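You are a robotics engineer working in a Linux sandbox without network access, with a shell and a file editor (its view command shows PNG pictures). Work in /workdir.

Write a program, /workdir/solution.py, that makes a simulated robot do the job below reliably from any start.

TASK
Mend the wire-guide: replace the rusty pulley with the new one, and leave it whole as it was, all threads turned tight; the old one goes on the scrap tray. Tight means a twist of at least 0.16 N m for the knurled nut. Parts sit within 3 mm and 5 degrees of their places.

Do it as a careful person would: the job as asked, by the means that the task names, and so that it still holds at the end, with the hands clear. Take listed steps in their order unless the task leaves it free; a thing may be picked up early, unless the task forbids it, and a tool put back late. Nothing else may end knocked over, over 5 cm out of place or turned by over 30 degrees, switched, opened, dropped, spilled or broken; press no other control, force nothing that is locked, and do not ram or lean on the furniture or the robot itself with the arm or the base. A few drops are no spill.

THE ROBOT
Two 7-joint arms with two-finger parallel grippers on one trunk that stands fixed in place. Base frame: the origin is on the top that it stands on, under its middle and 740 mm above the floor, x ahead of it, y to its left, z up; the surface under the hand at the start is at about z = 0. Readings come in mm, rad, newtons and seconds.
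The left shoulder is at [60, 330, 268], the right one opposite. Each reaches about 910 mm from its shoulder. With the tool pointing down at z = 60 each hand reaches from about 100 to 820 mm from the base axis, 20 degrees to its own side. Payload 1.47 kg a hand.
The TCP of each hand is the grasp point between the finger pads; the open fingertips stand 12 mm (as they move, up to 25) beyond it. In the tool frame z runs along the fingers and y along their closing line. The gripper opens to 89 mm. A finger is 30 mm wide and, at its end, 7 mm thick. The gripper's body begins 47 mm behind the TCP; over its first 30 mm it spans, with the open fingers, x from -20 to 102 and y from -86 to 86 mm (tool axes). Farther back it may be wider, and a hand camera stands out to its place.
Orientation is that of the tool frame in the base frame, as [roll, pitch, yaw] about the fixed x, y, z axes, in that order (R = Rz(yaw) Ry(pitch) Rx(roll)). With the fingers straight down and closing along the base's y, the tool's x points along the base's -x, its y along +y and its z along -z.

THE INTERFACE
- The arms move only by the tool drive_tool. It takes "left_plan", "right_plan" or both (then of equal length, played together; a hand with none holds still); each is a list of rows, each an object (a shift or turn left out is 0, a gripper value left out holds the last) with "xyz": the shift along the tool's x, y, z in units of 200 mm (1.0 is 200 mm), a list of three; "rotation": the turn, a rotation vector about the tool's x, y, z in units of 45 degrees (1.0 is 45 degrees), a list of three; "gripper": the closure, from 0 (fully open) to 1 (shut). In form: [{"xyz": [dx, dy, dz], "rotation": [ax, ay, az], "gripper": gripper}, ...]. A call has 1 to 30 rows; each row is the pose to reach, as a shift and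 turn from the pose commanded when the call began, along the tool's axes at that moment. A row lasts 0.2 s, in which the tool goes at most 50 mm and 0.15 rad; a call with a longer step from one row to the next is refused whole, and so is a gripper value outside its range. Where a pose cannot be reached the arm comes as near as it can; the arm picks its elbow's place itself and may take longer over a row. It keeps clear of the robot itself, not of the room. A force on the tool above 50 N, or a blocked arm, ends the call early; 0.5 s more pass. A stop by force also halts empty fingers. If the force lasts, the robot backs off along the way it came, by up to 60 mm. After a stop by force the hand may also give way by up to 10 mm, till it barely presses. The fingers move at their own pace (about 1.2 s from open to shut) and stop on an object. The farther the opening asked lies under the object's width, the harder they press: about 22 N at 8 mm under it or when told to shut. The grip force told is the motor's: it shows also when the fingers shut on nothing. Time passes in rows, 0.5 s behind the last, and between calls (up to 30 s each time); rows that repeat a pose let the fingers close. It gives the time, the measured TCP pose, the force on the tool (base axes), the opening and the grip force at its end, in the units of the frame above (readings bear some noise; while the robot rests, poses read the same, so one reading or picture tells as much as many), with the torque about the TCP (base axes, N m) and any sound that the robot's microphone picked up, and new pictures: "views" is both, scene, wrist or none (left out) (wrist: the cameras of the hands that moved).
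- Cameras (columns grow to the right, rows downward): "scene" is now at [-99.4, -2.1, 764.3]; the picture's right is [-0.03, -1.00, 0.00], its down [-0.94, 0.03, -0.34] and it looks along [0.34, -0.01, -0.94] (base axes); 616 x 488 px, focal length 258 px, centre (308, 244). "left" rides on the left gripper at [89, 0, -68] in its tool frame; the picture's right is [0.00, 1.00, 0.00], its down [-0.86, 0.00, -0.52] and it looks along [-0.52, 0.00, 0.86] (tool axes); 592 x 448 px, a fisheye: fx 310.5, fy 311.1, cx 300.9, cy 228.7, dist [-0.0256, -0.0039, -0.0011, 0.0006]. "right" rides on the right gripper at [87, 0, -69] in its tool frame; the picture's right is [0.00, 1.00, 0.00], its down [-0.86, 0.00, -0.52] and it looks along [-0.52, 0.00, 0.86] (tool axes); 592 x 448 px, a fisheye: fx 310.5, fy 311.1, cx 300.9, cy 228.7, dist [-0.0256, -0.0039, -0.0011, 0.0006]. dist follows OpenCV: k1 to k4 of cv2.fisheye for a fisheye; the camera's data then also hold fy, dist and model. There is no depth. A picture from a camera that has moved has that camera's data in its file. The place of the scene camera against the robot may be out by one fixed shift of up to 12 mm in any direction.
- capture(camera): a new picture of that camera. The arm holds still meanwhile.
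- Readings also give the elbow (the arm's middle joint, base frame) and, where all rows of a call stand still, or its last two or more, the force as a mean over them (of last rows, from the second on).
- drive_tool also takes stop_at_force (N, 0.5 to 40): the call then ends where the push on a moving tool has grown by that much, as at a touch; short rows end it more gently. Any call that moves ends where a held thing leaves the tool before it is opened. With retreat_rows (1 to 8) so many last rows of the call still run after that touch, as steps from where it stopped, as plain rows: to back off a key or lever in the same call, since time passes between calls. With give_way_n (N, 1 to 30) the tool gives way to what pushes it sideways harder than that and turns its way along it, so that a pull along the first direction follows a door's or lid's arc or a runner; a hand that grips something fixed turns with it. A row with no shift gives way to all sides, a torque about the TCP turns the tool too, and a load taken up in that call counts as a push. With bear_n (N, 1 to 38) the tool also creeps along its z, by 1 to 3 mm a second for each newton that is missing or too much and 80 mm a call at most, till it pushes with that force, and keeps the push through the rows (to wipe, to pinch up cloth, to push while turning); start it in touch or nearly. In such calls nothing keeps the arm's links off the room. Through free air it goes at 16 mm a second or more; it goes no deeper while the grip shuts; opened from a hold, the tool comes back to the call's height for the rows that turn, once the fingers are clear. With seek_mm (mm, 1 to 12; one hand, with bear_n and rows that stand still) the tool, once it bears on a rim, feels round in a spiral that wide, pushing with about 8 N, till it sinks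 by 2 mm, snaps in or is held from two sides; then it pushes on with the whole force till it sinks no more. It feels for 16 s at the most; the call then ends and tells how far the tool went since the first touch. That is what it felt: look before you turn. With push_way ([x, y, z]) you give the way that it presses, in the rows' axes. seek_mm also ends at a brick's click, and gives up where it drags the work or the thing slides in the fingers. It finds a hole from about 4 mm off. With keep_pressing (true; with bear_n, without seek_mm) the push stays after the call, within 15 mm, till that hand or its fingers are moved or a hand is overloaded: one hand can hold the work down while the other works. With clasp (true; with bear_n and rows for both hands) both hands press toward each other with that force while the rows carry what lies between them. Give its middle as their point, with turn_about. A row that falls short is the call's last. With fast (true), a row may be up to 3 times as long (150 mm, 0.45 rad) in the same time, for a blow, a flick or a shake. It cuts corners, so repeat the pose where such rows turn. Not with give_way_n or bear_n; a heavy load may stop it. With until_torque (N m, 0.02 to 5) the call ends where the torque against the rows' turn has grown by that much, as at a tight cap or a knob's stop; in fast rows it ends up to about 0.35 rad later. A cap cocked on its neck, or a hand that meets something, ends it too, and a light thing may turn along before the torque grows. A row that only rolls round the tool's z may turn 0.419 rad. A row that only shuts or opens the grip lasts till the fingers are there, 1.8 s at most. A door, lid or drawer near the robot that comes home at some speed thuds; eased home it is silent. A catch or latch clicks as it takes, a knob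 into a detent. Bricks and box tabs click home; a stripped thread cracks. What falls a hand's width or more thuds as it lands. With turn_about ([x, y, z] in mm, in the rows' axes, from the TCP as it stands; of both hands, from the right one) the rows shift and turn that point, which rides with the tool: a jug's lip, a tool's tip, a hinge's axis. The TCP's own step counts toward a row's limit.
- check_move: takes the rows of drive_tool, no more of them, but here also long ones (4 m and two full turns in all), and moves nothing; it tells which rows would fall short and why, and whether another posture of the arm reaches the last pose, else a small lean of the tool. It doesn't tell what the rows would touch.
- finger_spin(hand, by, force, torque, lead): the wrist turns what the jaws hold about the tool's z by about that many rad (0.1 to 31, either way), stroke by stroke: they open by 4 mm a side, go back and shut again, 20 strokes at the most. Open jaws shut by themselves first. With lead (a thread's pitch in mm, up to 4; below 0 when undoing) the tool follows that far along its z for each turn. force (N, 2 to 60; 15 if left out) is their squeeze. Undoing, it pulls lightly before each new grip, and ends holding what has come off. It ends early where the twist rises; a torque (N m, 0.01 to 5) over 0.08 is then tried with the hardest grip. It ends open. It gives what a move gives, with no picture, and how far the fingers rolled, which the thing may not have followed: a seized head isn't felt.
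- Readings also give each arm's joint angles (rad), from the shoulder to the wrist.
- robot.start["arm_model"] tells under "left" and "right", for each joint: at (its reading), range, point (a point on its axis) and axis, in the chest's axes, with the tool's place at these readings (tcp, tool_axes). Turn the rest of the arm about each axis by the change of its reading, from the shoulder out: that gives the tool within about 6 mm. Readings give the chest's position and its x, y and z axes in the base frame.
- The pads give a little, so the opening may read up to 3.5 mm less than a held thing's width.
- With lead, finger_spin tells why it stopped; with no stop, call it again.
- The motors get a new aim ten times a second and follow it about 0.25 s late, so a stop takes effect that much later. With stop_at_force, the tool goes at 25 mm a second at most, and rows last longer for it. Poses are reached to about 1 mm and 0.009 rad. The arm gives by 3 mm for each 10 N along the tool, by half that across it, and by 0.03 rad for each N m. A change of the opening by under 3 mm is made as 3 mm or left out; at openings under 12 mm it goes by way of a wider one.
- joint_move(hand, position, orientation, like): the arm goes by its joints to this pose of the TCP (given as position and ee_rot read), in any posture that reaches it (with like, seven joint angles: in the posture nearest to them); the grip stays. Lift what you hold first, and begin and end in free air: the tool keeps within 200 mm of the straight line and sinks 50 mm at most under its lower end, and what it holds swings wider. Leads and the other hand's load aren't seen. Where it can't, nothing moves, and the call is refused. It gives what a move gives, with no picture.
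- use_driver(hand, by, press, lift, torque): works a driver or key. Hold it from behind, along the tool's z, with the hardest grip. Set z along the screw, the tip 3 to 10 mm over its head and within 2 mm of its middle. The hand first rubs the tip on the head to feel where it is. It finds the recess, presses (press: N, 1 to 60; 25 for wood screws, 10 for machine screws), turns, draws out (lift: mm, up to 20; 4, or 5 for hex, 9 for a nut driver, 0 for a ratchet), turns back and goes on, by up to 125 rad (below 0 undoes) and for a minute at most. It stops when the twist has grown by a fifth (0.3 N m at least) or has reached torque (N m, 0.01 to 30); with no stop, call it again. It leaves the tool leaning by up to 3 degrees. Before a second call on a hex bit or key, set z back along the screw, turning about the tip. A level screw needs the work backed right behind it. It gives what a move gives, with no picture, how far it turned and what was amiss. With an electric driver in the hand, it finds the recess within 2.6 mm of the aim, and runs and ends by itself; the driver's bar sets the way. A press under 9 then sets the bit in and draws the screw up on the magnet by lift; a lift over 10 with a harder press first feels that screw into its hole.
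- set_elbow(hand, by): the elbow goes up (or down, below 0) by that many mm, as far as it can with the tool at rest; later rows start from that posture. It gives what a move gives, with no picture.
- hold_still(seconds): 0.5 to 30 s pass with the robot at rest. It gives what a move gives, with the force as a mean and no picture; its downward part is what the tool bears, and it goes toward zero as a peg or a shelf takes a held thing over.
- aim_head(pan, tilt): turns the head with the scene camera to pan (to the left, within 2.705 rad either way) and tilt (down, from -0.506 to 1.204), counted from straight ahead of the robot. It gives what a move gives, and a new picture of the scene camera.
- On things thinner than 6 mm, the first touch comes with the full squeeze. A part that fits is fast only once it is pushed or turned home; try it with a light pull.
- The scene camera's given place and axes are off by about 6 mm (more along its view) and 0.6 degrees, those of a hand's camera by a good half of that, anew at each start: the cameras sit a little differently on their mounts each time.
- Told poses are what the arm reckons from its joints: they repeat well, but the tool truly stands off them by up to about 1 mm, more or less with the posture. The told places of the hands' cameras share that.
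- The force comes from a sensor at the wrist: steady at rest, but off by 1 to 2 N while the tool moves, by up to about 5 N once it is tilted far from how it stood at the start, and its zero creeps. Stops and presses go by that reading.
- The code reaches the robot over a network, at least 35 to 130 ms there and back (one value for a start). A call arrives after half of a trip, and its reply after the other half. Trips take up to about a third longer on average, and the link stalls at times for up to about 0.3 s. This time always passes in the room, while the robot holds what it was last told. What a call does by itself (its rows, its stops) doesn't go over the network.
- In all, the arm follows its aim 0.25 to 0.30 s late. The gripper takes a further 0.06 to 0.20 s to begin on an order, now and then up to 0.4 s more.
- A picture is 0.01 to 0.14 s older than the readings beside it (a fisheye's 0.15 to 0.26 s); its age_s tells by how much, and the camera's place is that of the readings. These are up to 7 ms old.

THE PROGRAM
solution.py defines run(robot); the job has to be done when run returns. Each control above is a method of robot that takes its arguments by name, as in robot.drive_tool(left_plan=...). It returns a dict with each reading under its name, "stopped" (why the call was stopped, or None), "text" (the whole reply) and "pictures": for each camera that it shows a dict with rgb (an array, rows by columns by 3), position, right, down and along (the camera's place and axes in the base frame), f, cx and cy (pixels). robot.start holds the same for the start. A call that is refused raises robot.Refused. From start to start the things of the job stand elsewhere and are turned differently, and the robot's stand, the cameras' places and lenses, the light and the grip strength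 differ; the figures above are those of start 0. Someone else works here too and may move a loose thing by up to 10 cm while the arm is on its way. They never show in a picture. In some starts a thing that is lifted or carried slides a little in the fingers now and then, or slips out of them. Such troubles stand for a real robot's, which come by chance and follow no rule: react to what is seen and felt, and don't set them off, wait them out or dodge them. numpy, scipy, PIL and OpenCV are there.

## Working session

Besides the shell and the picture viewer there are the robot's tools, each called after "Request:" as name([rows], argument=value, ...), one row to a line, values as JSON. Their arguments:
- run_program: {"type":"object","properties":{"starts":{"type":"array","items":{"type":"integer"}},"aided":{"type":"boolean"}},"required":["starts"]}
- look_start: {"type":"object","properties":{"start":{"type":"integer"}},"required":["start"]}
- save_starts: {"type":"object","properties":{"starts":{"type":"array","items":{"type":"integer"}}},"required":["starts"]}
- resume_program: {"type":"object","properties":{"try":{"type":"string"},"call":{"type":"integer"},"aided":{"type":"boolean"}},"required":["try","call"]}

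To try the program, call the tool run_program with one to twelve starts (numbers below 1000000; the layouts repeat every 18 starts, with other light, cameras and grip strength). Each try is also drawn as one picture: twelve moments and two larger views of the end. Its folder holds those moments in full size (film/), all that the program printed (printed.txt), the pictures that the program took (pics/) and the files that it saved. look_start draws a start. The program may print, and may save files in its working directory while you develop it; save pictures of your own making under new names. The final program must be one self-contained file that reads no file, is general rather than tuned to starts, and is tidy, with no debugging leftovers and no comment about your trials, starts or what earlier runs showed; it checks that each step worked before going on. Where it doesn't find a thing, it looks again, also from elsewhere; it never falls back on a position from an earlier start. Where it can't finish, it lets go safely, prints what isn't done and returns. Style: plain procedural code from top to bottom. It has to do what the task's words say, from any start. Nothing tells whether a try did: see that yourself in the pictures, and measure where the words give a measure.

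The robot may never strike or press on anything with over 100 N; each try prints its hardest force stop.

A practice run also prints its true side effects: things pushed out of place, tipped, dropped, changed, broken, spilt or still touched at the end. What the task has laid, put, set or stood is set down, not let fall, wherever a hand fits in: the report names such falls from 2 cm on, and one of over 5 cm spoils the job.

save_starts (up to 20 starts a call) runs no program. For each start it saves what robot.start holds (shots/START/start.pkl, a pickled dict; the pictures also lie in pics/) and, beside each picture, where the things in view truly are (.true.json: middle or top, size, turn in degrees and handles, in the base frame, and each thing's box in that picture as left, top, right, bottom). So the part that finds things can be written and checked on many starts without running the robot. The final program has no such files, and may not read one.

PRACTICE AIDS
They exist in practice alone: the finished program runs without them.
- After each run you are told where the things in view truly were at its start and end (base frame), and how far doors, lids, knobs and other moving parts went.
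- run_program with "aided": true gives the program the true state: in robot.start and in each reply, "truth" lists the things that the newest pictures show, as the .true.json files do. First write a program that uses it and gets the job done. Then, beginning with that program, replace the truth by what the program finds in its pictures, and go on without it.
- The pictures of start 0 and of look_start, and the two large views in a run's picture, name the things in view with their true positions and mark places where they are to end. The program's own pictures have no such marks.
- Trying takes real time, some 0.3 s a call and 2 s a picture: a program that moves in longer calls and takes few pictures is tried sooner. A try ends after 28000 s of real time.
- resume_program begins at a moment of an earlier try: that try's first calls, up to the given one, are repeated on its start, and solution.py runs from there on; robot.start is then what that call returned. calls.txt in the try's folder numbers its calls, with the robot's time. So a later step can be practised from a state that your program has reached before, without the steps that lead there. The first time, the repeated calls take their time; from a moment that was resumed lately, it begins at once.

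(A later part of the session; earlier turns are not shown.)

```bash
cd /workdir && cat dev/p2_motion.py
```

```text
# ---------------------------------------------------------------- what is in the way

def box(pose, back, front, half_width):
    """The map cells in a rectangle that lies along the yaw of an (x, y, yaw)."""
    along, across = np.moveaxis(turned(MAP - pose[:2], -pose[2]), -1, 0)
    return (back < along) & (along < front) & (abs(across) < half_width)


def grown(layer, by):
    size = 2 * int(by / MAP_CELL) + 1
    kernel = cv2.getStructuringElement(cv2.MORPH_ELLIPSE, (size, size))
    return cv2.dilate(layer.astype(np.float32), kernel)


def map_values(layer, points):
    cells = np.round((np.asarray(points)[..., :2] - MAP[0, 0]) / MAP_CELL).astype(int)
    cells = np.clip(cells, 0, np.array(MAP.shape[1::-1]) - 1)
    return layer[..., cells[..., 1], cells[..., 0]]


def robot_heights():
    """The heights of the mast and of the arms' columns on the map."""
    mast, feet = gap(MAP, (0, 0)), np.minimum(gap(MAP, FOOT['left']), gap(MAP, FOOT['right']))
    return np.max([(mast < 55) * 65, box((0, 0, 0), -95, 52, 37) * 180, (mast < 40) * 900,
                   (feet < 66) * 20, (feet < 56) * 340], 0)


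def floor_heights():
    """The heights of the level surfaces on which a part can lie."""
    guide, half = state['guide'], TRAY['half_width']
    return np.max([box(guide, -26, 152, 50) * 8, box(guide, -48, 130, 37) * GUIDE_TOP,
                   box(state['tray'], -half, half, TRAY['half_length']) * TRAY['floor']], 0)


def room_heights(without=None):
    """The heights of the known things on the map, but for the part that is to be handled."""
    guide, tray, leaflet = state['guide'], state['tray'], state['leaflet']
    a, b = TRAY['half_width'], TRAY['half_length']
    walls = box(tray, -a - 2, a + 2, b + 2) & ~box(tray, 8 - a, a - 8, b - 8)
    knob, axle, pin, clamp = (box(guide, -61, -40, 12), box(guide, -10, 10, 10),
                              box(guide, 43, 61, 9), box(guide, 88, 120, 16))
    layers = [floor_heights(), walls * TRAY['rim'], knob * 55, axle * 97, pin * 86, clamp * 72]
    for part, place in state['at'].items():
        if part != without:
            half = max(PARTS[part]['profile'])[0] + 2
            shape = box(place, -40, 40, half) if part == 'bridge' else gap(MAP, place) < half
            layers.append(shape * (middle_of(part, place)[2] + extent(part, part_axes(place)[2])))
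    if leaflet is not None:
        stand = box(leaflet, 0, LEAFLET['depth'] + 15, LEAFLET['half_width'] + 20)
        layers.append(stand * np.interp((MAP - leaflet[:2]) @ heading(leaflet[2]),
                                        (4, LEAFLET['run'] - 20), (0, LEAFLET['height'] + 10)))
    return np.max(layers, 0)


def tool_axes(poses):
    yaw, lean = np.asarray(poses).T[3:]
    angles = np.stack([np.full_like(yaw, np.pi), -lean, yaw], -1)
    return Rotation.from_euler('xyz', angles).as_matrix()


def finger_length(opening):
    """How far the fingertips stand beyond the TCP."""
    return np.sqrt(55 ** 2 - (35.5 - (FULL_OPENING - opening) / 2) ** 2) - 30


def finger_depth(opening, lean):
    """How far the lowest corner of the fingers lies under the TCP."""
    return finger_length(opening) * np.cos(lean) + 14 * abs(np.sin(lean))


def hand_shape(opening):
    """Points on the fingers, the gripper's body, the camera and the wrist, in tool axes."""
    points = [(x, side * (opening / 2 + out), finger_length(opening) - back)
              for out, back in ((0, 0), (7, 0), (13, 23), (19, 46), (34, 61), (42, 75))
              for x in (-14, 0, 14) for side in (-1, 1)]
    points += [(x, y, -47) for x in np.linspace(-20, 102, 9) for y in (-30, -15, 0, 15, 30)]
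    points += [(112, y, z) for y in (-30, 0, 30) for z in (-70, -100)]
    points += [(*(45 * heading(angle)), z) for angle in np.arange(12) * np.pi / 6
               for z in (-80, -140, -200, -260)]
    return np.array(points)


def arm_posture(hand, poses):
    """For each pose: the arm's bearing, the place of its wrist, and that from the shoulder."""
    axes = tool_axes(poses)
    flange = poses[..., :3] - 247 * axes[..., 2]
    outward = at_height(flange[..., :2] - FOOT[hand], 0)
    bearing = np.arctan2(outward[..., 1], outward[..., 0])
    outward -= (outward * axes[..., 2]).sum(-1, keepdims=True) * axes[..., 2]
    wrist = flange - 76 * outward / np.linalg.norm(outward, axis=-1, keepdims=True)
    return bearing, wrist, np.linalg.norm(wrist - at_height(FOOT[hand], 268), axis=-1)


def in_reach(hand, poses):
    bearing, wrist, stretch = arm_posture(hand, poses)
    return ((abs(wrap(poses[:, 3] - bearing)) < 2.4) & (abs(bearing) < 2.7)
            & (stretch > 165) & (stretch < 630) & (gap(wrist, FOOT[hand]) > 130))


def overlaps(hand, poses, shape, heights):
    """For each pose, how far points of the hand and the forearm's end lie under the heights."""
    points = poses[:, None, :3] + shape @ tool_axes(poses).transpose(0, 2, 1)
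    joint = arm_posture(hand, poses)[1][:, None] + circle(50, -55)[::40, :3]
    points = np.concatenate([points, joint], 1)
    return map_values(heights, points) - points[..., 2]


def pose_costs(hand, poses, opening, without=None):
    """How awkward each pose is; infinite where the hand does not fit or the arm does not reach."""
    solid = np.maximum(room_heights(without), state['fixed'])
    layers = np.array([solid, grown(solid, 6), grown(np.maximum(solid, state['clutter']), 15)])
    hits, close, near = (overlaps(hand, poses, hand_shape(opening), layers) > 0).sum(-1)
    bearing, _, stretch = arm_posture(hand, poses)
    cost = (0.4 * wrap(poses[:, 3] - bearing) ** 2 + 8 * abs(poses[:, 4]) + 4 * (poses[:, 4] != 0)
            + np.maximum(210 - stretch, 0) / 25 + 2 * np.sqrt(close) + np.sqrt(near)
            + np.maximum(200 - gap(poses, FOOT[OTHER[hand]]), 0) / 5)
    return np.where(in_reach(hand, poses) & (hits == 0), cost, np.inf)


def choices_from(hand, poses, opening, extra, without=None):
    """The (cost, hand, pose, opening) of those poses that fit."""
    costs = pose_costs(hand, poses, opening, without) + extra
    return [(cost, hand, pose, opening) for cost, pose in zip(costs, poses) if cost < np.inf]


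def spaced(way, step=40., turn=0.13):
    """Poses along a way, from after its start to its end, at most a step and a turn apart."""
    changes = np.diff(way, axis=0)
    rows = np.r_[0, np.cumsum(np.maximum(np.linalg.norm(changes[:, :3], axis=1) / step,
                                         np.linalg.norm(changes[:, 3:], axis=1) / turn) + 1e-9)]
    marks = np.linspace(0, rows[-1], int(rows[-1]) + 2)[1:]
    return np.transpose([np.interp(marks, rows, column) for column in np.transpose(way)])


def arc(hand, start, end, power):
    """A way round the arm's foot; the higher the power, the longer it keeps near the foot."""
    offsets = np.array([start[:2], end[:2]]) - FOOT[hand]
    radii = np.linalg.norm(offsets, axis=1)
    if radii[0] > radii[1]:
        return arc(hand, end, start, power)[::-1]
    outward = np.linspace(0, 1, 121) ** power
    bearings = np.linspace(*np.arctan2(offsets[:, 1], offsets[:, 0]), 121)
    way = np.linspace(start, end, 121)
    way[:, :2] = FOOT[hand] + (np.interp(outward, (0, 1), radii) * heading(bearings)).T
    way[:, 4] = np.interp(outward, (0, 1), (start[4], end[4]))
    return way


def unwound(hand, pose):
    """The pose with its yaw counted from the arm's bearing, as the wrist joint counts it."""
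    bearing = arm_posture(hand, pose)[0]
    return np.r_[pose[:3], bearing + wrap(pose[3] - bearing), pose[4]]


def ways(hand, start, goal):
    """Ways across the bench, each with a least height: first the plain ones, then detours."""
    for least in (0, 170, 270, HIGH):
        yield np.linspace(start, goal, 121), least
        yield arc(hand, start, goal, 1), least
        yield arc(hand, start, goal, 5), least
    random = np.random.default_rng(0)
    for spread in np.linspace(0.3, 1, 150):
        via = start + random.uniform() * (goal - start)
        via += spread * random.normal(0, (130, 130, 0, 0.8, 0.3))
        yield np.vstack([np.linspace(start, via, 80), np.linspace(via, goal, 80)]), 0


def routes(hand, goal, opening):
    """Clear routes to a pose. They keep low, so that a part which slips does not fall far."""
    start, goal = aimed(hand), unwound(hand, goal)
    heights = grown(np.maximum(room_heights(), state['clutter']), 12) + 10
    heights = np.maximum(heights, state['fixed']).clip(30)
    shape = hand_shape(opening)
    if state['held']:
        load = rectangle(38 if state['held'] == 'bridge' else 21, 21)[::12, :2]
        shape = np.vstack([shape, at_height(load + state['grip']['middle'][:2], 30)])
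    for way, least in ways(hand, start, goal):
        needed = np.maximum(way[:, 2] + overlaps(hand, way, shape, heights).max(1), least)
        needed[[0, -1]] = np.maximum(needed[[0, -1]], (start[2], goal[2]))
        steps = np.linalg.norm(np.diff(way, axis=0) * (1, 1, 0, 120, 120), axis=1)
        gone = np.r_[0, np.cumsum(steps)]
        way[:, 2] = (needed - 1.5 * np.maximum(abs(gone[:, None] - gone) - 15, 0)).max(1)
        if needed.max() < HIGH + 15 and in_reach(hand, way[8:]).all():
            legs = ([start, way[0]], way, [way[-1], goal])
            yield np.vstack([spaced(leg, 20. if state['held'] else 35.) for leg in legs])


# ---------------------------------------------------------------- moving

def reading(hand, name):
    return np.array(state['reply'][f'{hand}_{name}'])


def measured(hand):
    _, pitch, yaw = reading(hand, 'ee_rot')
    return unwound(hand, np.r_[reading(hand, 'position'), yaw, -pitch])


def aimed(hand):
    """The pose last commanded, from which the rows of the next call count."""
    position, axes = state['aim'][hand]
    _, pitch, yaw = Rotation.from_matrix(axes).as_euler('xyz')
    return unwound(hand, np.r_[position, yaw, -pitch])


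def aim_as_measured(hand):
    axes = Rotation.from_euler('xyz', reading(hand, 'ee_rot')).as_matrix()
    state['aim'][hand] = (reading(hand, 'position'), axes)


def rows_for(hand, poses):
    position, axes = state['aim'][hand]
    shifts = (poses[:, :3] - position) @ axes / 200
    turns = Rotation.from_matrix(axes.T @ tool_axes(poses)).as_rotvec() / (np.pi / 4)
    return [dict(xyz=shift, rotation=turn)
            for shift, turn in zip(shifts.round(7).tolist(), turns.round(7).tolist())]


def drive(robot, hand, poses, openings=None, **options):
    """Go through the poses; openings maps row numbers to jaw openings. Tells if it was stopped."""
    poses = np.array(poses)
    rows = rows_for(hand, poses)
    for number, opening in (openings or {}).items():
        rows[number]['gripper'] = float(np.clip(1 - opening / FULL_OPENING, 0, 1))
    state['reply'] = robot.drive_tool(**{f'{hand}_plan': rows}, **options)
    stopped = state['reply']['stopped']
    state['aim'][hand] = (poses[-1, :3], tool_axes(poses[-1]))
    touched = stopped and 'lies on the row' in stopped
    if touched:
        state['aim'][hand][0][2] = measured(hand)[2]
    give, miss = 3 + 0.3 * np.linalg.norm(reading(hand, 'force')), measured(hand) - aimed(hand)
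    if (stopped and not touched) or np.linalg.norm(miss[:3]) > give or abs(wrap(miss[3])) > 0.06:
        aim_as_measured(hand)
    check_grip(hand)
    return bool(stopped)


def check_grip(hand):
    part = state['held']
    if part and reading(hand, 'gripper_width') < state['grip']['width'] - 4.5:
        on_the_axle = PARTS[part]['seat'] + THREAD_LENGTH * (part == 'nut')
        state['at'][part] = np.r_[held_place(hand)[:3], on_the_axle, 0]
        state['held'] = None
        state['lost'].add(part)
        raise Slip(f'the {part} slipped out of the fingers')


def set_jaws(robot, hand, opening):
    drive(robot, hand, [aimed(hand)], {0: opening})


def follow(robot, hand, poses, opening=None):
    """Go through poses in free air, setting the jaws in the first row if an opening is given."""
    for leg in np.array_split(poses, len(poses) // 23 + 1):
        stopped = drive(robot, hand, leg, opening and {0: opening})
        if stopped or np.linalg.norm((measured(hand) - leg[-1])[:3]) > 12:
            raise Trouble(f'the {hand} arm did not get where it was sent')


def feel_to(robot, hand, z, force, step=10.):
    """Go straight up or down to a height; tells whether a touch ended the move."""
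    start = aimed(hand)
    step = max(step, abs(z - start[2]) / 29)
    return drive(robot, hand, spaced([start, start + (z - start[2]) * UP], step),
                 stop_at_force=force)


def travel(robot, hand, goal, opening, then_down=0.):
    """Take a clear route to the goal, if the arm can also go on down from it. Tells if it went."""
    for _, poses in zip(range(24), routes(hand, goal, opening)):
        trial = np.vstack([poses[::-(len(poses) // 28 + 1)][::-1], poses[-1] - then_down * UP])
        verdict = robot.check_move(**{f'{hand}_plan': rows_for(hand, trial)})['text']
        if 'no clear posture' in verdict:
            break
        if 'short' not in verdict:
            follow(robot, hand, poses, None if state['held'] else opening)
            return True
    return False


def lookout(hand, swing):
    """The high pose from which a hand overlooks the bench; swing counts towards the other arm."""
    bearing = SIDE[hand] * swing
    return np.r_[FOOT[hand] + 360 * heading(bearing), HIGH, bearing, 0.26]


def move_by_joints(robot, hand, pose, joints):
    state['reply'] = robot.joint_move(hand=hand, position=pose[:3].tolist(),
                                      orientation=[np.pi, -pose[4], pose[3]], like=joints)
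    aim_as_measured(hand)


def swing_to(robot, hand, swing):
    """Go from one high pose to a lookout, with the elbow up and the wrist unwound."""
    now = SIDE[hand] * arm_posture(hand, measured(hand))[0]
    for angle in np.linspace(now, swing, int(abs(swing - now) / 1.45) + 2)[1:]:
        move_by_joints(robot, hand, lookout(hand, angle), [angle, -0.6, 0., 2.19, 0., 1.29, 0.])


def park(robot, hand):
    """Turn a raised arm outwards with its upper arm upright, which leaves the other most room."""
    swing_to(robot, hand, -1.4)
    bearing = SIDE[hand] * -1.9
    move_by_joints(robot, hand, np.r_[FOOT[hand] + 370 * heading(bearing), 400, bearing, -0.45],
                   [-1.9, 0.07, 0., 1.44, 0., 2.08, 0.])


def rise(robot, hand):
    """Bring a hand up from the bench to a lookout, or at least straight up."""
    now = SIDE[hand] * arm_posture(hand, measured(hand))[0]
    opening = float(reading(hand, 'gripper_width'))
    for swing in (np.clip(now, -1.4, 0.9), 0.5, 0., -0.7):
        if travel(robot, hand, lookout(hand, swing), opening):
            return
    feel_to(robot, hand, HIGH, 15)
    if measured(hand)[2] < 180:
        raise Trouble(f'the {hand} hand has no clear way up')


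def withdraw(robot):
    """Park the arm that is over the bench; only one is there at a time."""
    if state['active']:
        rise(robot, state['active'])
        park(robot, state['active'])
        state['active'] = None


def untwist(robot, hand):
    """Go by way of a lookout if steep leans have left the elbow or the forearm rolled round."""
    if abs(reading(hand, 'joint angles')[[2, 4]] / (1.2, 0.8)).max() > 1:
        rise(robot, hand)
        swing_to(robot, hand, np.clip(SIDE[hand] * arm_posture(hand, measured(hand))[0], -1.4, 0.9))


def hover(robot, choices, height):
    """Go that high over the cheapest of the choices that works out; gives its hand and pose."""
    failed = {hand: [] for hand in SIDE}
    if state['active'] and not state['held']:
        untwist(robot, state['active'])
    for _, hand, pose, opening in sorted(choices, key=lambda choice: choice[0]):
        if len(failed[hand]) > 20 or any(
                gap(other, pose) < 30 and abs(wrap(other[3] - pose[3])) < 0.4
                and other[4] == pose[4] for other in failed[hand]):
            continue
        if state['active'] != hand:
            withdraw(robot)
            state['active'] = hand
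            swing_to(robot, hand, np.clip(SIDE[hand] * arm_posture(hand, pose)[0], -1.4, 0.9))
        if travel(robot, hand, pose + height * UP, opening, height):
            return hand, unwound(hand, pose)
        failed[hand].append(pose)
    return None, None


def look(robot, hand):
    if not state['held']:
        robot.hold_still(seconds=0.5)
    view = make_view(robot.capture(camera=hand)['pictures'][hand])
    view['doubt'] = 1.5 if hand in state['mount'] else 5.
    return remounted(view, state['mount'].get(hand, np.zeros(6)))
```

```bash
cd /workdir && sed -n 1,380p dev/p3_job.py
```

```text
# ---------------------------------------------------------------- looking for the things

def overlook(robot, swings):
    """Pictures of the whole bench, taken by each hand in turn from its lookouts."""
    withdraw(robot)
    views = []
    for hand in SIDE:
        for swing in swings:
            swing_to(robot, hand, swing)
            views.append(look(robot, hand))
        park(robot, hand)
    return views


def spot_in_view(view):
    """The spot of the bench in the middle of a picture."""
    return (view['position'] - view['axes'][:, 2] * view['position'][2] / view['axes'][2, 2])[:2]


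def wood_round(view, place):
    """The share of a ring round a place that shows bare bench."""
    return sample(view, view['wood'], at_height(circle(48)[None, :, :2] + place[:2], 0)).mean()


def find_on_bench(views, part):
    """Score and place of the best match of an upright part that has bare bench round it."""
    best = (0., None)
    for view in views:
        score, place = find_part(view, part, np.r_[spot_in_view(view), 0, 0, 0], 400)
        score *= min(1., 3 * wood_round(view, place))
        if score > best[0]:
            best = (score, place)
    return best


def map_bench(views):
    """Map the bare wood and the unknown things on it. Beyond it, ahead, a wall is assumed."""
    wood, green = [np.max([sample(view, view[colour], at_height(MAP, 0)) for view in views], 0)
                   for colour in ('wood', 'green')]
    known = grown(np.maximum(room_heights(), state['fixed']), 24) > 0
    state['bare'] = cv2.medianBlur(wood, 3) > 0.5
    state['clutter'] = 60. * ((cv2.medianBlur(wood + green, 5) < 0.5) & ~known)
    patches, _ = cv2.findContours(np.uint8(state['bare']), cv2.RETR_EXTERNAL, cv2.CHAIN_APPROX_NONE)
    border = cv2.convexHull(max(patches, key=cv2.contourArea))
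    state['bench'] = cv2.fillConvexPoly(np.zeros_like(wood), border, 1) > 0
    state['fixed'][~state['bench'] & (MAP[..., 0] > 200)] = 280


def survey(robot):
    """Find the guide, the tray, the new pulley and the leaflet, and map the bare bench."""
    for hand in SIDE:
        aim_as_measured(hand)
        follow(robot, hand, spaced([aimed(hand), aimed(hand) + (HIGH - aimed(hand)[2]) * UP]))
    for hand in SIDE:
        swing_to(robot, hand, -1.4)
    views = []
    for swings in ((-1.4, -0.1, 0.95), (-0.75, 0.45), (-0.4, 0.7)):
        views += overlook(robot, swings)
        score, leaflet = find_leaflet(views)
        state['leaflet'] = leaflet if score > 0.25 else None
        guide_score, guide = find_guide(views)
        tray_score, state['tray'] = find_tray(views, (250, 0), 650)
        pulley_score, pulley = find_on_bench(views, 'new pulley')
        if guide_score > 0.35 and tray_score > 0.45 and pulley_score > 0.45:
            break
    else:
        raise Trouble('the guide, the tray and the new pulley were not all found')
    state['guide'] = guide
    state['at'] = {part: axle_place(part) for part in PARTS}
    state['at']['bridge'][:2] += HOLE_OFFSET * heading(guide[2])
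    state['at']['new pulley'] = pulley
    state['worker'] = min(SIDE, key=lambda hand: (not 270 < gap(FOOT[hand], guide) < 620,
                                                  gap(FOOT[hand], state['tray'])))
    map_bench(views)


def axle_place(part):
    return np.r_[state['guide'], PARTS[part]['seat'], 0]


def on_axle(part):
    place = state['at'][part]
    return (place[3] >= PARTS[part]['seat']
            and gap(place, state['guide']) < 15 + HOLE_OFFSET * (part == 'bridge'))


def resting_heights(part):
    """The map of the heights at which a part can lie; below 0 where something else is."""
    floors = floor_heights()
    free = np.max([room_heights(part), state['fixed'], state['clutter']], 0) < floors + 12
    floors[(grown(free, 3) == 0) | ~state['bench']] = -1
    return np.where(gap(MAP, state['guide']) < HOLE_OFFSET + 4, PARTS[part]['seat'], floors)


def sight(views, part, spot, reach, cell, floors, rises):
    """Score and place of the best match near a spot, upright and raised so far, or toppled.

    Of several views, the best two count, and they have to agree on the place.
    """
    cells = square_grid(spot, int(reach / cell), cell)
    floors, size, best = map_values(floors, cells), PARTS[part], (0., None)
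    for floor in np.unique(floors[floors >= 0]):
        colour = sum(colour_at(view, size['colour'], at_height(cells, floor + 13)) for view in views)
        if colour[floors == floor].sum() * cell ** 2 < 30:
            continue
        rests = [(floor + rise, 0) for rise in rises] + [(floor, tilt) for tilt in size['tilts']]
        for rest in rests:
            place = np.r_[spot[:2], 0, rest]
            yaws = yaws_near(part, place, np.pi if place[4] else np.pi / 2)
            maps = [maximum_filter(match_part(view, part, place, reach, cell, yaws),
                                   (1, *[2 * int(view['doubt'] / cell) + 1] * 2)) for view in views]
            scores = np.sort(maps, 0)[-2:].mean(0) * (floors == floor)
            score, pose = best_of(scores, yaws, spot, cell)
            if score > best[0]:
                best = (score, np.r_[pose, rest])
    return best


def likely_places(views, part, reach):
    """The places at which the views show something like the part, the likeliest first."""
    floors, scores, places = resting_heights(part), [], []
    for view in views:
        floors[grown(sample(view, view['wood'], np.dstack([MAP, floors + 10])) < 0.5, 9) == 0] = -1
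    for view in views:
        tile, cell = view['position'][2] / 3.5, 1.8 if part == 'bridge' else 1.
        for spot in square_grid(spot_in_view(view), int(reach / tile), tile).reshape(-1, 2):
            score, place = sight([view], part, spot, tile / 2 + 2, cell, floors, [0])
            if score > 0.25:
                scores.append(score * (1 + 0.7 * wood_round(view, place) ** 2))
                places.append(place)
    votes = [np.power(scores, 3)[gap(places, place) < 12].sum() for place in places]
    ranked = [places[number] for number in np.argsort(votes)[::-1]]
    return [place for number, place in enumerate(ranked)
            if all(gap(better, place) > 15 for better in ranked[:number])]


def note_sighting(part, score, place, least=SEEN):
    """Take a match as the part's place if it is good enough; tells whether it was."""
    if score > least:
        last = state['at'][part]
        if place[4] == 0:
            place[2] = last[2] + wrap(2 * (place[2] - last[2])) / 2
        state['at'][part] = place
        state['lost'].discard(part)
    else:
        state['lost'].add(part)
    return score > least


def locate(robot, hand, part, least=SEEN):
    """Update a part's place from where the hand is; tells whether the part was seen there."""
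    return note_sighting(part, *find_part(look(robot, hand), part, state['at'][part], 20), least)


def view_over(robot, hands, place, twist, height):
    """A picture from that high over a place, the hand turned about so far from its arm's line."""
    poses = grasp_poses(place, NUT_WIDTH, YAWS, LEANS[:8]) + height * UP
    choices = []
    for hand in hands:
        off = abs(wrap(poses[:, 3] - arm_posture(hand, poses)[0]) - twist)
        choices += choices_from(hand, poses, 60, 5 * off + 8 * (hand != state['active']))
    hand, _ = hover(robot, choices, 0)
    return hand and look(robot, hand)


def views_round(robot, place, height):
    """Pictures from that high over a place, from up to three sides."""
    views = [view_over(robot, SIDE, place, twist, height) for twist in (-1.7, 0, 1.7)]
    return [view for view in views if view]


def close_looks(robot, part):
    """Sightings of a lost part from close by: first round its last place, then all over."""
    for reach in (300, 450):
        views = (views_round(robot, np.r_[state['at'][part][:3], 0, 0], 170) if reach == 300
                 else overlook(robot, (-1.2, -0.1, 0.95)))
        if views and state['leaflet'] is not None:
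            state['leaflet'] = refit_leaflet(views, state['leaflet'])
        for place in likely_places(views, part, reach)[:3]:
            close = views_round(robot, place, 65)
            if close:
                yield sight(close, part, place, 16, 0.6, resting_heights(part), (0, 5, 8, 11, 14))


def search(robot, part):
    """Find where and how a lost part lies; a weak match is taken only if none is better."""
    best = (0., None)
    for count, sighting in enumerate(close_looks(robot, part)):
        best = max(best, sighting, key=lambda match: match[0])
        if best[0] > 0.55 - 0.04 * count:
            break
    if not note_sighting(part, *best):
        raise Trouble(f'the {part} is not to be seen')


def calibrate(robot, hand, part):
    """Find how a hand's camera sits on its mount, by viewing one part from several sides."""
    state['mount'].pop(hand, None)
    place = state['at'][part]
    top = middle_of(part, place)[2] + 5.5
    sightings, mount = [], np.zeros(6)

    def misses(guess):
        errors = [project(remounted(view, guess[:6]), np.r_[guess[6:], top]) - pixel
                  for view, pixel in sightings]
        return np.r_[np.ravel(errors) / 0.6, guess[:3] / 3.5, guess[3:6] / 0.006]

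    for twist, height in ((0, 110), (-1.5, 50), (1.5, 50), (0, 50)):
        view = view_over(robot, [hand], place, twist, height)
        if not view:
            continue
        if len(sightings) == 3 and on_axle(part):
            feel_to(robot, hand, aimed(hand)[2] - 40, 6)
            view = look(robot, hand)
        score, seen = find_part(remounted(view, mount), part, place, 20)
        if score > 0.3:
            sightings.append((view, project(remounted(view, mount), np.r_[seen[:2], top])))
            fit = least_squares(misses, np.r_[mount, place[:2]], x_scale='jac')
            mount, place[:2] = fit.x[:6], fit.x[6:]
    if len(sightings) < 3 or abs(fit.fun[:-6]).max() > 6:
        raise Trouble(f'the {hand} camera did not get views of the {part} that agree')
    state['mount'][hand] = mount


# ---------------------------------------------------------------- handling the parts

def width_across(part, place, yaw):
    """The width of a part between the jaws of a hand that has that yaw."""
    line = np.r_[heading(yaw + np.pi / 2), 0] @ part_axes(place)
    return extent(part, line) + extent(part, -line)


def opening_for(width):
    return min(width + SLACK, FULL_OPENING)


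def off_upright(part, axes):
    """The angle by which a part with these axes is tipped; only the nut has a wrong way up."""
    level = np.clip(axes[..., 2, 2], -1, 1)
    return np.arccos(level if part == 'nut' else abs(level))


def grasp_poses(place, width, yaws, leans, ahead=0., middle=6.):
    """Hand poses whose pads' ends hold a middle that high over a place, so far to the camera."""
    yaw, lean = [grid.ravel() for grid in np.meshgrid(yaws, leans)]
    back = ahead + (middle + 2) * np.tan(lean)
    return np.c_[place[:2] - (back * heading(yaw)).T, place[3] + finger_depth(width, lean) + 1.2,
                 yaw, lean]


def grasp_choices(part, hands, wanted):
    """Ways to take a part.

    A grip costs extra if it is off centre, shallow, turned, or such that no lean of the hand
    brings the part upright. On the axle the fingers can reach down past the part.
    """
    place, choices = state['at'][part], []
    depths = {0: 0, 5: 6, -7: -8} if on_axle(part) and part != 'nut' else {0: 0, 5: 6}
    leaned, middle = tool_axes(grasp_poses(place, 0, 0, LEANS)), middle_of(part, place)[2] - place[3]
    for turns in (YAWS[::12], YAWS[6::12]) if has_direction(part, place) else [YAWS]:
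        width = width_across(part, place, place[2] + turns[0])
        length = width_across(part, place, place[2] + turns[0] + np.pi / 2)
        variants = [(ahead, raised) for raised in depths
                    for ahead in (0, 10, -10, 25, -25) if abs(ahead) < max(11, length / 2)]
        poses = np.vstack([grasp_poses(place, width, place[2] + turns, LEANS[:10], ahead, middle)
                           + raised * UP for ahead, raised in variants])
        extra = np.repeat([0.3 * abs(ahead) + depths[raised] for ahead, raised in variants],
                          len(poses) // len(variants))
        extra += 8 * np.maximum(extra, 0) * abs(poses[:, 4])
        in_hand = tool_axes(poses).transpose(0, 2, 1) @ part_axes(place)
        extra += 20 * off_upright(part, leaned[:, None] @ in_hand).min(0)
        if part == 'bridge':
            extra += 5 * ('bridge seat' in state) * (poses[:, 3] != place[2]) + 0.3 * width
        for hand in hands:
            choices += choices_from(hand, poses, opening_for(width),
                                    extra + 5 * (hand != wanted), part)
    return choices


def note_grip(hand, part, place):
    """Remember how the part, now at that place, sits in the jaws, which centre it."""
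    pose = measured(hand)
    state['held'] = part
    state['grip'] = dict(middle=(middle_of(part, place) - pose[:3]) @ tool_axes(pose) * [1, 0, 1],
                         axes=tool_axes(aimed(hand)).T @ part_axes(place),
                         width=reading(hand, 'gripper_width'), toppled=place[4] != 0)


def held_place(hand):
    """Where the held part is, taken as upright."""
    pose, grip = measured(hand), state['grip']
    x, y, z = pose[:3] + tool_axes(pose) @ grip['middle']
    axes = tool_axes(pose) @ grip['axes']
    return np.array([x, y, np.arctan2(axes[1, 0], axes[0, 0]),
                     z - extent(state['held'], -axes[2]), 0])


def carrying_poses(spots, foot, yaws, leans):
    """Hand poses that put the held part, or else the fingertips, at that height on the spots."""
    grip = state['grip']
    poses = grasp_poses(np.zeros(4), 0, yaws, leans)
    poses[:, :3] = -tool_axes(poses) @ grip['middle']
    poses[:, 2] += extent(state['held'], -(tool_axes(poses) @ grip['axes'])[:, 2])
    if foot < GUIDE_TOP:
        poses[:, 2] = np.maximum(poses[:, 2], finger_depth(grip['width'], poses[:, 4]) + 0.5)
    return np.vstack([poses + np.r_[spot[:2], foot, 0, 0] for spot in spots])


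def carrying_choices(hand, poses, extra=0.):
    """Choices of poses for the loaded hand; it costs extra to turn it or to tip the part."""
    grip, now = state['grip'], aimed(hand)
    bearing = arm_posture(hand, poses)[0]
    turn = abs(bearing + wrap(poses[:, 3] - bearing) - now[3])
    tipped = off_upright(state['held'], tool_axes(poses) @ grip['axes'])
    return choices_from(hand, poses, opening_for(grip['width']), extra + turn + 40 * tipped)


def reach_for(robot, part, wanted):
    """Put open jaws round a part, those of the wanted hand if they fit; gives the hand."""
    hands = SIDE
    for _ in range(7):
        if part in state['lost']:
            search(robot, part)
        last = state['at'][part].copy()
        choices = grasp_choices(part, [wanted] if on_axle(part) else hands, wanted)
        hand, pose = hover(robot, choices, 60)
        if not hand:
            raise Trouble(f'no hand can get at the {part}')
        hands = [hand] if locate(robot, hand, part) else SIDE
        x, y, turn = (state['at'][part] - last)[:3]
        if hands == [hand] and hand not in state['mount'] and last[4] == 0:
            calibrate(robot, hand, part)
        elif hands == [hand] and np.hypot(x, y) < 4 and abs(turn) < 0.15:
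            goal = pose + [x, y, 0, turn, 0]
            follow(robot, hand, spaced([aimed(hand), goal + 32 * UP]))
            if feel_to(robot, hand, goal[2], 6) and measured(hand)[2] > goal[2] + 4:
                raise Trouble(f'something is in the way of the fingers at the {part}')
            return hand
    raise Trouble(f'the {part} is not seen in one place twice')


def pick(robot, part, wanted):
    """Take a part from wherever it is and lift it clear; gives the hand that has it."""
    if state['held'] == part:
        return state['active']
    hand = reach_for(robot, part, wanted)
    fitted, width = on_axle(part), width_across(part, state['at'][part], aimed(hand)[3])
    if part == 'nut' and fitted:
        unscrew(robot, hand)
    else:
        set_jaws(robot, hand, width - 15)
    if abs(reading(hand, 'gripper_width') - width) > 4:
        raise Trouble(f'the fingers missed the {part}')
    place = state['at'].pop(part)
    if part == 'bridge' and 'bridge seat' not in state:
        place[2] = aimed(hand)[3] + wrap(2 * (place[2] - aimed(hand)[3])) / 2
        state['guide'][2] += wrap(2 * (place[2] - state['guide'][2])) / 2
        place[:2] = state['guide'][:2] + HOLE_OFFSET * heading(state['guide'][2])
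        state['bridge seat'] = place
    note_grip(hand, part, place)
    lift = AXLE_TOP + 6 - place[3] if fitted else 12
    if feel_to(robot, hand, aimed(hand)[2] + lift, 20):
        raise Trouble(f'the {part} is caught')
    return hand


def release(robot, hand, foot):
    """Open the jaws round the part, which now stands at that height, and go up."""
    pose = aimed(hand)
    state['at'][state['held']] = np.r_[held_place(hand)[:3], foot, 0]
    state['held'] = None
    follow(robot, hand, [pose, *spaced([pose, pose + 55 * UP], 20)],
           opening_for(state['grip']['width']))


def set_down(robot, hand, goal, foot):
    """Lower the held part till it touches, and let go if that is at the right height."""
    follow(robot, hand, spaced([aimed(hand), goal + 35 * UP]))
    if not feel_to(robot, hand, goal[2] + 5, 4):
```

```bash
cd /workdir && sed -n 381,720p dev/p3_job.py; cat dev/p9_debug.py; cat dev/build.sh dev/exp.sh dev/x_dropjob.py
```

```text
        feel_to(robot, hand, goal[2] - 8, 3, 1.5)
    if -6 < measured(hand)[2] - goal[2] < 15:
        release(robot, hand, foot)
        return True
    feel_to(robot, hand, goal[2] + 45, 20)
    return False


def free_spots(hands):
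    """The handiest spots of bare bench within reach of these hands, as rows of (x, y, cost)."""
    free = state['bare'] & (np.maximum(room_heights(), state['fixed']) == 0)
    room = cv2.distanceTransform(free.astype(np.uint8), cv2.DIST_L2, 5) * MAP_CELL
    cost = gap(MAP, state['guide']) - 4 * np.minimum(room, 75) - 2 * np.minimum(MAP[..., 0], 170)
    if 'new pulley' in state['at'] and not on_axle('new pulley'):
        cost -= 2 * np.minimum(gap(MAP, state['at']['new pulley']), 140)
    cost[room < 45] = np.inf
    for hand in hands:
        cost[abs(gap(MAP, FOOT[hand]) - 450) > 195] = np.inf
    cells = np.c_[MAP[cost < np.inf], cost[cost < np.inf] / 15]
    spots = []
    while len(cells) and len(spots) < 80:
        spots.append(cells[cells[:, 2].argmin()])
        cells = cells[gap(cells, spots[-1]) > 40]
    return np.array(spots)


def aside_choices(hand, taker):
    """Ways to put the held part on the bench where the taker's hand gets at it from above."""
    spots, grip = free_spots({hand, taker}), state['grip']
    if not len(spots):
        return []
    turn = held_place(hand)[2] - measured(hand)[3]
    grasps = np.vstack([grasp_poses(np.r_[spot, 0], 30, YAWS + turn, 0) for spot in spots])
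    later = pose_costs(taker, grasps, 50).reshape(len(spots), 1, len(YAWS))
    if state['held'] != 'bridge':
        later = later.min(-1, keepdims=True)
    tipped = off_upright(state['held'], tool_axes(carrying_poses(spots[:1], 0, 0, LEANS))
                         @ grip['axes'])
    leans = LEANS[np.argsort(tipped)[:4]]
    extra = np.broadcast_to(later + spots[:, 2, None, None], (len(spots), len(leans), len(YAWS)))
    return carrying_choices(hand, carrying_poses(spots, 0, YAWS, leans), extra.ravel())


def lay_aside(robot, hand, taker):
    """Put the held part on the bench, as upright as the hand's lean allows."""
    part = state['held']
    for _ in range(3):
        _, goal = hover(robot, aside_choices(hand, taker), 35)
        if goal is None:
            break
        if set_down(robot, hand, goal, 0):
            locate(robot, hand, part, SURE)
            return
        state['bare'] &= gap(MAP, goal) > 30
    raise Trouble(f'there is no free place for the {part}')


def sits_well(robot, hand):
    """Allow for a slide of the held part down the fingers; tells whether it still sits squarely."""
    part, place, view = state['held'], held_place(hand), look(robot, hand)
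    slid = {slide: place - (0, 0, 0, slide, 0) for slide in range(-2, 14)}
    score, slide = max((match_part(view, part, slid[slide], 1.2, 0.3, place[2:3]).max(), slide)
                       for slide in slid)
    state['grip']['middle'][2] += slide * (slide > 1)
    return score > SEEN


def bring_to_axle(robot, part):
    """Leave the working hand upright over the axle with the part; gives the pose that seats it."""
    worker = state['worker']
    seat = state['bridge seat'] if part == 'bridge' else axle_place(part)
    for _ in range(8):
        hand = pick(robot, part, worker)
        along, _, down = np.diag(state['grip']['axes'])
        square = down < -0.998 and (part != 'bridge' or along > 0.99)
        if hand == worker and square and not state['grip']['toppled']:
            poses = carrying_poses([seat], seat[3], seat[2] if part == 'bridge' else YAWS, 0)
            _, goal = hover(robot, carrying_choices(hand, poses + 8 * UP), AXLE_TOP + 9 - seat[3])
            if goal is None:
                raise Trouble(f'there is no clear way to the axle for the {part}')
            if sits_well(robot, hand):
                return carrying_poses([seat], seat[3], goal[3], 0)[0]
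        lay_aside(robot, hand, worker)
    raise Trouble(f'the {part} does not sit well in the fingers')


def slide_on(robot, hand, goal, short):
    """Lower the held part over the axle, feeling for its hole, till it is that near its seat."""
    part = state['held']
    tip = goal[2] + AXLE_TOP - PARTS[part]['seat']
    above = np.r_[goal[:2], tip + 4, goal[3:]]
    follow(robot, hand, spaced([aimed(hand), above], 8))
    if feel_to(robot, hand, tip - 5, 4, 1.5) and measured(hand)[2] > tip - 2.5:
        drive(robot, hand, [aimed(hand)] * 3, bear_n=8, seek_mm=4)
        if measured(hand)[2] > tip - 2.5:
            raise Trouble(f'the hole of the {part} does not find the axle')
    for force in (5, 8, 11, 14, 14):
        ease = np.clip(0.15 * reading(hand, 'force')[:2], -1, 1)
        drive(robot, hand, [aimed(hand) + np.r_[ease, 0, 0, 0]])
        if not feel_to(robot, hand, goal[2] - 8, force, 2.):
            break
        if measured(hand)[2] < goal[2] + short:
            return
    raise Trouble(f'the {part} does not go down on its seat')


# ---------------------------------------------------------------- turning the nut

def nut_pose(yaw):
    """The pose in which a stroke begins, with the fingertips just clear of the bridge."""
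    return np.r_[state['guide'][:2], PARTS['nut']['seat'] + 28.5, yaw, 0]


def stroke_ends(hand):
    """The lower and the higher yaw of the widest clear stroke, of half a turn at most."""
    yaws = arm_posture(hand, nut_pose(0))[0] + np.arange(-8, 9) * 0.2617
    costs = pose_costs(hand, np.array([nut_pose(yaw) for yaw in yaws]), 44, 'nut')
    for span in (12, 10, 8, 6, 4):
        totals = [costs[first:first + span + 1].sum() for first in range(len(yaws) - span)]
        if min(totals) < np.inf:
            return yaws[np.argmin(totals)], yaws[np.argmin(totals) + span]
    raise Trouble('there is no room to turn the nut')


def regrip(robot, hand, yaw):
    """Open the jaws a little, roll round the nut to that yaw and shut them again."""
    start = aimed(hand)
    if abs(yaw - start[3]) > np.pi:
        halfway = nut_pose((start[3] + yaw) / 2)
        follow(robot, hand, [start, *spaced([start, halfway])], NUT_WIDTH + 9)
        start = halfway
    poses = [start, nut_pose(start[3]), *spaced([nut_pose(start[3]), nut_pose(yaw)], turn=0.4)]
    if drive(robot, hand, poses + poses[-1:], {0: NUT_WIDTH + 9, -1: NUT_WIDTH - 15}):
        raise Trouble('the hand was stopped on its way round the nut')
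    if abs(reading(hand, 'gripper_width') - NUT_WIDTH) > 4:
        raise Trouble('the fingers missed the nut')


def turn_nut(robot, hand, yaw, step, **options):
    """Roll the nut to that yaw, following its thread; tells whether the move was stopped."""
    start, place, seat = aimed(hand), state['at']['nut'], PARTS['nut']['seat']
    end = start + (yaw - start[3]) * np.array([0, 0, PITCH / (2 * np.pi), 1, 0])
    stopped = drive(robot, hand, spaced([start, end], turn=step), **options)
    place[3] += (aimed(hand)[3] - start[3]) * PITCH / (2 * np.pi)
    place[3] = np.clip(place[3], seat, seat + THREAD_LENGTH)
    return stopped


def nut_is_free(robot, hand):
    """Pull lightly at the gripped nut: on its thread, the arm gives instead of rising."""
    before = measured(hand)[2]
    drive(robot, hand, [aimed(hand) + 3.5 * UP] * 2)
    return measured(hand)[2] > before + 2


def unscrew(robot, hand):
    """Turn the nut, stroke by stroke, till it is free; ends holding it."""
    low, high = stroke_ends(hand)
    for _ in range(int(1.6 * THREAD_LENGTH / PITCH * 2 * np.pi / (high - low))):
        regrip(robot, hand, low)
        turn_nut(robot, hand, high, 0.4)
        risen = state['at']['nut'][3] - PARTS['nut']['seat']
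        if risen > THREAD_LENGTH - 0.1 and nut_is_free(robot, hand):
            return
    raise Trouble('the nut does not come off')


def run_down(robot, hand):
    """Turn the nut down its thread till it meets the bridge, slowly over the last turn."""
    low, high = stroke_ends(hand)
    for _ in range(int(1.6 * THREAD_LENGTH / PITCH * 2 * np.pi / (high - low))):
        to_go = state['at']['nut'][3] - PARTS['nut']['seat']
        if turn_nut(robot, hand, low, 0.4 if to_go > 1.2 * PITCH else 0.11, until_torque=0.09):
            return
        regrip(robot, hand, high)
    raise Trouble('the nut does not come down on the bridge')


def tighten(robot, hand, no_torque):
    """Turn on in small steps till the wrist feels a good margin over the twist that is asked."""
    low, high = stroke_ends(hand)
    most = 0.
    for _ in range(30):
        drive(robot, hand, [aimed(hand)] * 3)
        most = max(most, reading(hand, 'moment')[2] - no_torque)
        if most > 1.5 * TIGHT:
            break
        if aimed(hand)[3] < low:
            regrip(robot, hand, high)
        turn_nut(robot, hand, aimed(hand)[3] - 0.04, 0.1)
    if most < 1.15 * TIGHT:
        raise Trouble(f'the nut took only {most:.2f} N m')
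    return most


# ---------------------------------------------------------------- the steps of the job

def measure_axle(robot):
    hand, guide, at = state['worker'], state['guide'], state['at']
    calibrate(robot, hand, 'nut')
    at['bridge'][:2] += at['nut'][:2] - guide[:2]
    guide[:2] = at['rusty pulley'][:2] = at['nut'][:2]
    view = view_over(robot, [hand], at['bridge'], 1.5 * SIDE[hand], 70)
    if view and note_sighting('bridge', *find_part(view, 'bridge', at['bridge'], 10)):
        guide[2] = at['bridge'][2]


def take_off(robot, part):
    lay_aside(robot, pick(robot, part, state['worker']), state['worker'])


def on_tray(part):
    inside = box(state['tray'], -TRAY['half_width'], TRAY['half_width'], TRAY['half_length'])
    return part not in state['lost'] and map_values(inside, state['at'][part])


def locate_tray(views, reach):
    score, tray = find_tray(views, state['tray'], reach)
    if score < SEEN:
        state['lost'].add('tray')
        raise Trouble('the tray is not to be seen')
    state['tray'] = tray
    state['lost'].discard('tray')


def put_on_tray(robot, part):
    if 'tray' in state['lost']:
        locate_tray(overlook(robot, (-1.2, -0.1, 0.95)), 400)
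    if part in state['lost']:
        search(robot, part)
        if on_tray(part) and not grasp_choices(part, SIDE, state['worker']):
            return
    hand = pick(robot, part, state['worker'])
    for _ in range(6):
        last = state['tray']
        poses = carrying_poses([last], TRAY['floor'], last[2] + YAWS, LEANS)
        _, goal = hover(robot, carrying_choices(hand, poses), 60)
        if goal is None:
            lay_aside(robot, hand, OTHER[hand])
            hand = pick(robot, part, OTHER[hand])
            continue
        locate_tray([look(robot, hand)], 130)
        goal[:2] += (state['tray'] - last)[:2]
        if gap(state['tray'], last) < 12 and set_down(robot, hand, goal, TRAY['floor']):
            if not locate(robot, hand, part):
                search(robot, part)
            if on_tray(part):
                return
            break
    raise Trouble(f'the {part} is not on the tray')


def put_on(robot, part):
    hand = state['worker']
    slide_on(robot, hand, bring_to_axle(robot, part), 3.5)
    release(robot, hand, PARTS[part]['seat'])
    check_seated(robot, hand, part)


def screw_on(robot, part):
    hand, goal = state['worker'], bring_to_axle(robot, part)
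    no_torque = reading(hand, 'moment')[2]
    slide_on(robot, hand, goal, THREAD_LENGTH + 2.5)
    state['at'][part] = axle_place(part) + [0, 0, 0, THREAD_LENGTH, 0]
    state['held'] = None
    regrip(robot, hand, stroke_ends(hand)[1])
    drive(robot, hand, [aimed(hand) - 0.8 * UP])
    run_down(robot, hand)
    state['twist'] = tighten(robot, hand, no_torque)
    note_grip(hand, part, state['at'][part])
    release(robot, hand, PARTS[part]['seat'])
    check_seated(robot, hand, part)


def check_seated(robot, hand, part):
    """Seen at a slant, a part shows at its place only if it is also down on its seat."""
    seat = state['bridge seat'] if part == 'bridge' else state['guide']
    if not (locate(robot, hand, part) and on_axle(part) and gap(state['at'][part], seat) < 2):
        raise Trouble(f'the {part} is not on its seat')


def let_go(robot):
    """After trouble: put down what is held, open the jaws and back off upwards."""
    hand = state['active']
    if not hand:
        return
    try:
        if state['held']:
            if feel_to(robot, hand, aimed(hand)[2] + 45, 25):
                release(robot, hand, held_place(hand)[3])
            else:
                lay_aside(robot, hand, state['worker'])
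        elif aimed(hand)[2] < 150:
            set_jaws(robot, hand, reading(hand, 'gripper_width') + 10)
            feel_to(robot, hand, aimed(hand)[2] + 45, 25)
    except (Trouble, robot.Refused) as trouble:
        print(f'While letting go: {trouble}')


def run(robot):
    state.clear()
    state.update(reply=robot.start, aim={}, mount={}, at={}, held=None, active=None, leaflet=None,
                 lost=set(), fixed=robot_heights())
    steps = [('find the things', survey),
             ('measure the axle', measure_axle),
             ('take the nut off', take_off, 'nut'),
             ('take the bridge off', take_off, 'bridge'),
             ('put the rusty pulley on the tray', put_on_tray, 'rusty pulley'),
             ('put the new pulley on', put_on, 'new pulley'),
             ('put the bridge back', put_on, 'bridge'),
             ('screw the nut on tight', screw_on, 'nut')]
    failures = 0
    while steps and failures < 6:
        name, step, *parts = steps[0]
        try:
            step(robot, *parts)
            steps, failures = steps[1:], 0
        except (Trouble, robot.Refused) as trouble:
            print(f'Could not {name}: {trouble}')
            failures += 0.3 if isinstance(trouble, Slip) else 1
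            let_go(robot)
            state['lost'].update(parts)
    try:
        if state['active']:
            rise(robot, state['active'])
    except (Trouble, robot.Refused) as trouble:
        print(f'Could not raise the hand: {trouble}')
    if steps:
        print('Not done: ' + '; '.join(step[0] for step in steps))
    else:
        print(f'The wire-guide is mended; the nut was turned to {state["twist"]:.2f} N m.')


# ======== development logging (not part of the final program)
import sys as _sys, time as _time, traceback as _tb, pickle as _pk
np.set_printoptions(precision=2, suppress=True, linewidth=250)
_log = []
def _w(*a):
    with open('log.txt', 'a') as f: f.write(' '.join(str(x) for x in a) + '\n')
class _R:
    def __init__(s, r): s.r = r; s.start = r.start; s.Refused = r.Refused; s.n = 0; s.t = 0; s.elbow = 999; s.fmax = 0
    def __getattr__(s, name):
        def call(**kw):
            try: r = getattr(s.r, name)(**kw)
            except s.Refused as e:
                _w('  REFUSED', name, str(e)[:300]); raise
            s.n += 1
            hand = kw.get('hand') or kw.get('camera') or ('left' if 'left_plan' in kw else 'right' if 'right_plan' in kw else None)
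            if name == 'check_move':
                if 'short' in r['text']: _w(f'  #{s.n} check', hand, r['text'].split('(', 1)[-1][:45], '..', r['text'].split('rad')[-1][:30])
            elif name == 'capture':
                _w(f'  #{s.n} capture', hand, *[f"{k}{[int(c) for c in t['centre']]}{int(t['yaw'])}/{t['tilt']}".replace(' ', '') for t in r.get('truth', []) for k in ('new', 'rusty', 'bridge', 'nut', 'tray') if k in t['name']])
            elif hand:
                s.t = r['t']; s.elbow = min(s.elbow, r[hand + '_elbow'][2]); s.fmax = max(s.fmax, np.linalg.norm(r[hand + '_force']))
                opts = {k: v for k, v in kw.items() if k not in ('hand', 'position', 'orientation', 'like') and 'plan' not in k}
                ex = [f'{k}={str(v)[:150]}' for k, v in r.items() if not k.startswith(('left', 'right', 'chest', 'head', 'stopped')) and k not in ('t', 'text', 'stopped', 'pictures', 'truth')]
                _w(f'  #{s.n} {r["t"]}', name[:5], hand[0], len(kw.get(hand + '_plan', [])), ' '.join(f'{k[:4]}{v}' for k, v in opts.items()), r[hand + '_position'], r[hand + '_ee_rot'][1:], 'F', r[hand + '_force'], 'M', r[hand + '_moment'][2], 'w', r[hand + '_gripper_width'], r[hand + '_finger_force'], 'J', np.round(r[hand + '_joint angles'], 1)[::2], (r['stopped'] or '').split('): ')[-1].replace('the force on the tool changed by as much as was asked', 'TOUCH').replace('the commanded pose', 'cmd')[:130].split(' on the row')[0], *ex)
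            return r
        return call
def _trace(name, show_result=False):
    f = globals()[name]
    def g(*a, **k):
        args = [x for x in a if isinstance(x, (str, float, int)) or (isinstance(x, np.ndarray) and x.size < 7)]
        if not show_result: _w(name, *args)
        try: r = f(*a, **k)
        except Trouble as e:
            _w('TROUBLE in', name, e); raise
        if show_result: _w('   ', name, *args, '->', *(('%.2f' % r[0], r[1]) if isinstance(r, tuple) else (r,)))
        if name == 'sits_well': _w('    grip', state['grip']['middle'], held_place(a[1]))
        if name == 'calibrate': _w('    mount', state['mount'][a[1]] * [1, 1, 1, 57, 57, 57], state['at'][a[2]])
        if name == 'survey':
            _w('    survey', state['worker'], state['guide'], state['tray'], state['leaflet'], state['at']['new pulley'])
            im = np.dstack([np.clip(np.maximum(room_heights(), state['fixed']) * 2 + 60 * (room_heights() > 0), 0, 255), state['bare'] * 120, state['clutter'] * 3]).astype(np.uint8)
            cv2.imwrite('map.png', im.transpose(1, 0, 2)[::-1, ::-1]); _pk.dump({k: v for k, v in state.items() if k != 'reply'}, open('state.pkl', 'wb'))
        return r
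    globals()[name] = g
for _n in 'survey measure_axle search take_off put_on_tray put_on screw_on calibrate pick lay_aside slide_on unscrew run_down let_go locate'.split(): _trace(_n)
for _n in 'sits_well refit_leaflet find_on_bench find_tray find_leaflet find_guide tighten'.split(): _trace(_n, True)
_fp = find_part
def find_part(view, part, *a):
    r = _fp(view, part, *a)
    if _sys._getframe(1).f_code.co_name in ('calibrate', 'locate'): _w('    found', part, '%.2f' % r[0], r[1])
    return r
_si = sight
def sight(views, part, spot, reach, *a):
    r = _si(views, part, spot, reach, *a)
    if reach == 16: _w('    sight', part, len(views), '%.2f' % r[0], r[1])
    return r
_run = run
def run(robot):
    r = _R(robot); t0 = _time.process_time()
    try: _run(r)
    except Exception:
        _w(_tb.format_exc()); print(_tb.format_exc()[-600:])
    print(f'calls {r.n} t {r.t} cpu {_time.process_time() - t0:.0f} elbow {r.elbow} fmax {r.fmax:.0f}')
#!/bin/sh
# build.sh [final]
cd /workdir
cat dev/p0_head.py dev/p1_vision.py dev/p2_motion.py dev/p3_job.py > solution.py
[ "$1" = final ] || cat dev/p9_debug.py >> solution.py
python3 -c "import solution" && wc -l solution.py
#!/bin/bash
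cd /workdir; cat dev/p0_head.py dev/p1_vision.py dev/p2_motion.py dev/p3_job.py dev/x_$1.py dev/p9_debug.py > solution.py


def drop(robot, hand, part, rng):
    a = rng.uniform(-2.4, 2.4) if rng.uniform() < 0.4 else rng.uniform(-1.2, 1.6)
    start = aimed(hand); start[2] += 112 - held_place(hand)[3]
    follow(robot, hand, spaced([aimed(hand), start]))
    d = rng.uniform(12, 55)
    end = start + np.r_[d * heading(a), 0, 0, 0]
    state['at'][part] = np.r_[held_place(hand)[:3], PARTS[part]['seat'] + THREAD_LENGTH * (part == 'nut'), 0]; state['at'][part][:2] += (d + 30) * heading(a)
    state['held'] = None; state['lost'].add(part)
    drive(robot, hand, [start + (end - start) * 0.5, end, end + (end - start) / d * 10], {2: state['grip']['width'] + 14})


_todo = ['nut', 'bridge']; _pick = pick; _rng = []
def pick(robot, part, wanted):
    hand = _pick(robot, part, wanted)
    if not _rng: _rng.append(np.random.default_rng(int(abs(robot.start['pictures']['left']['rgb'].sum()))))
    if part in _todo:
        _todo.remove(part); drop(robot, hand, part, _rng[0]); raise Trouble('test drop')
    return hand
```

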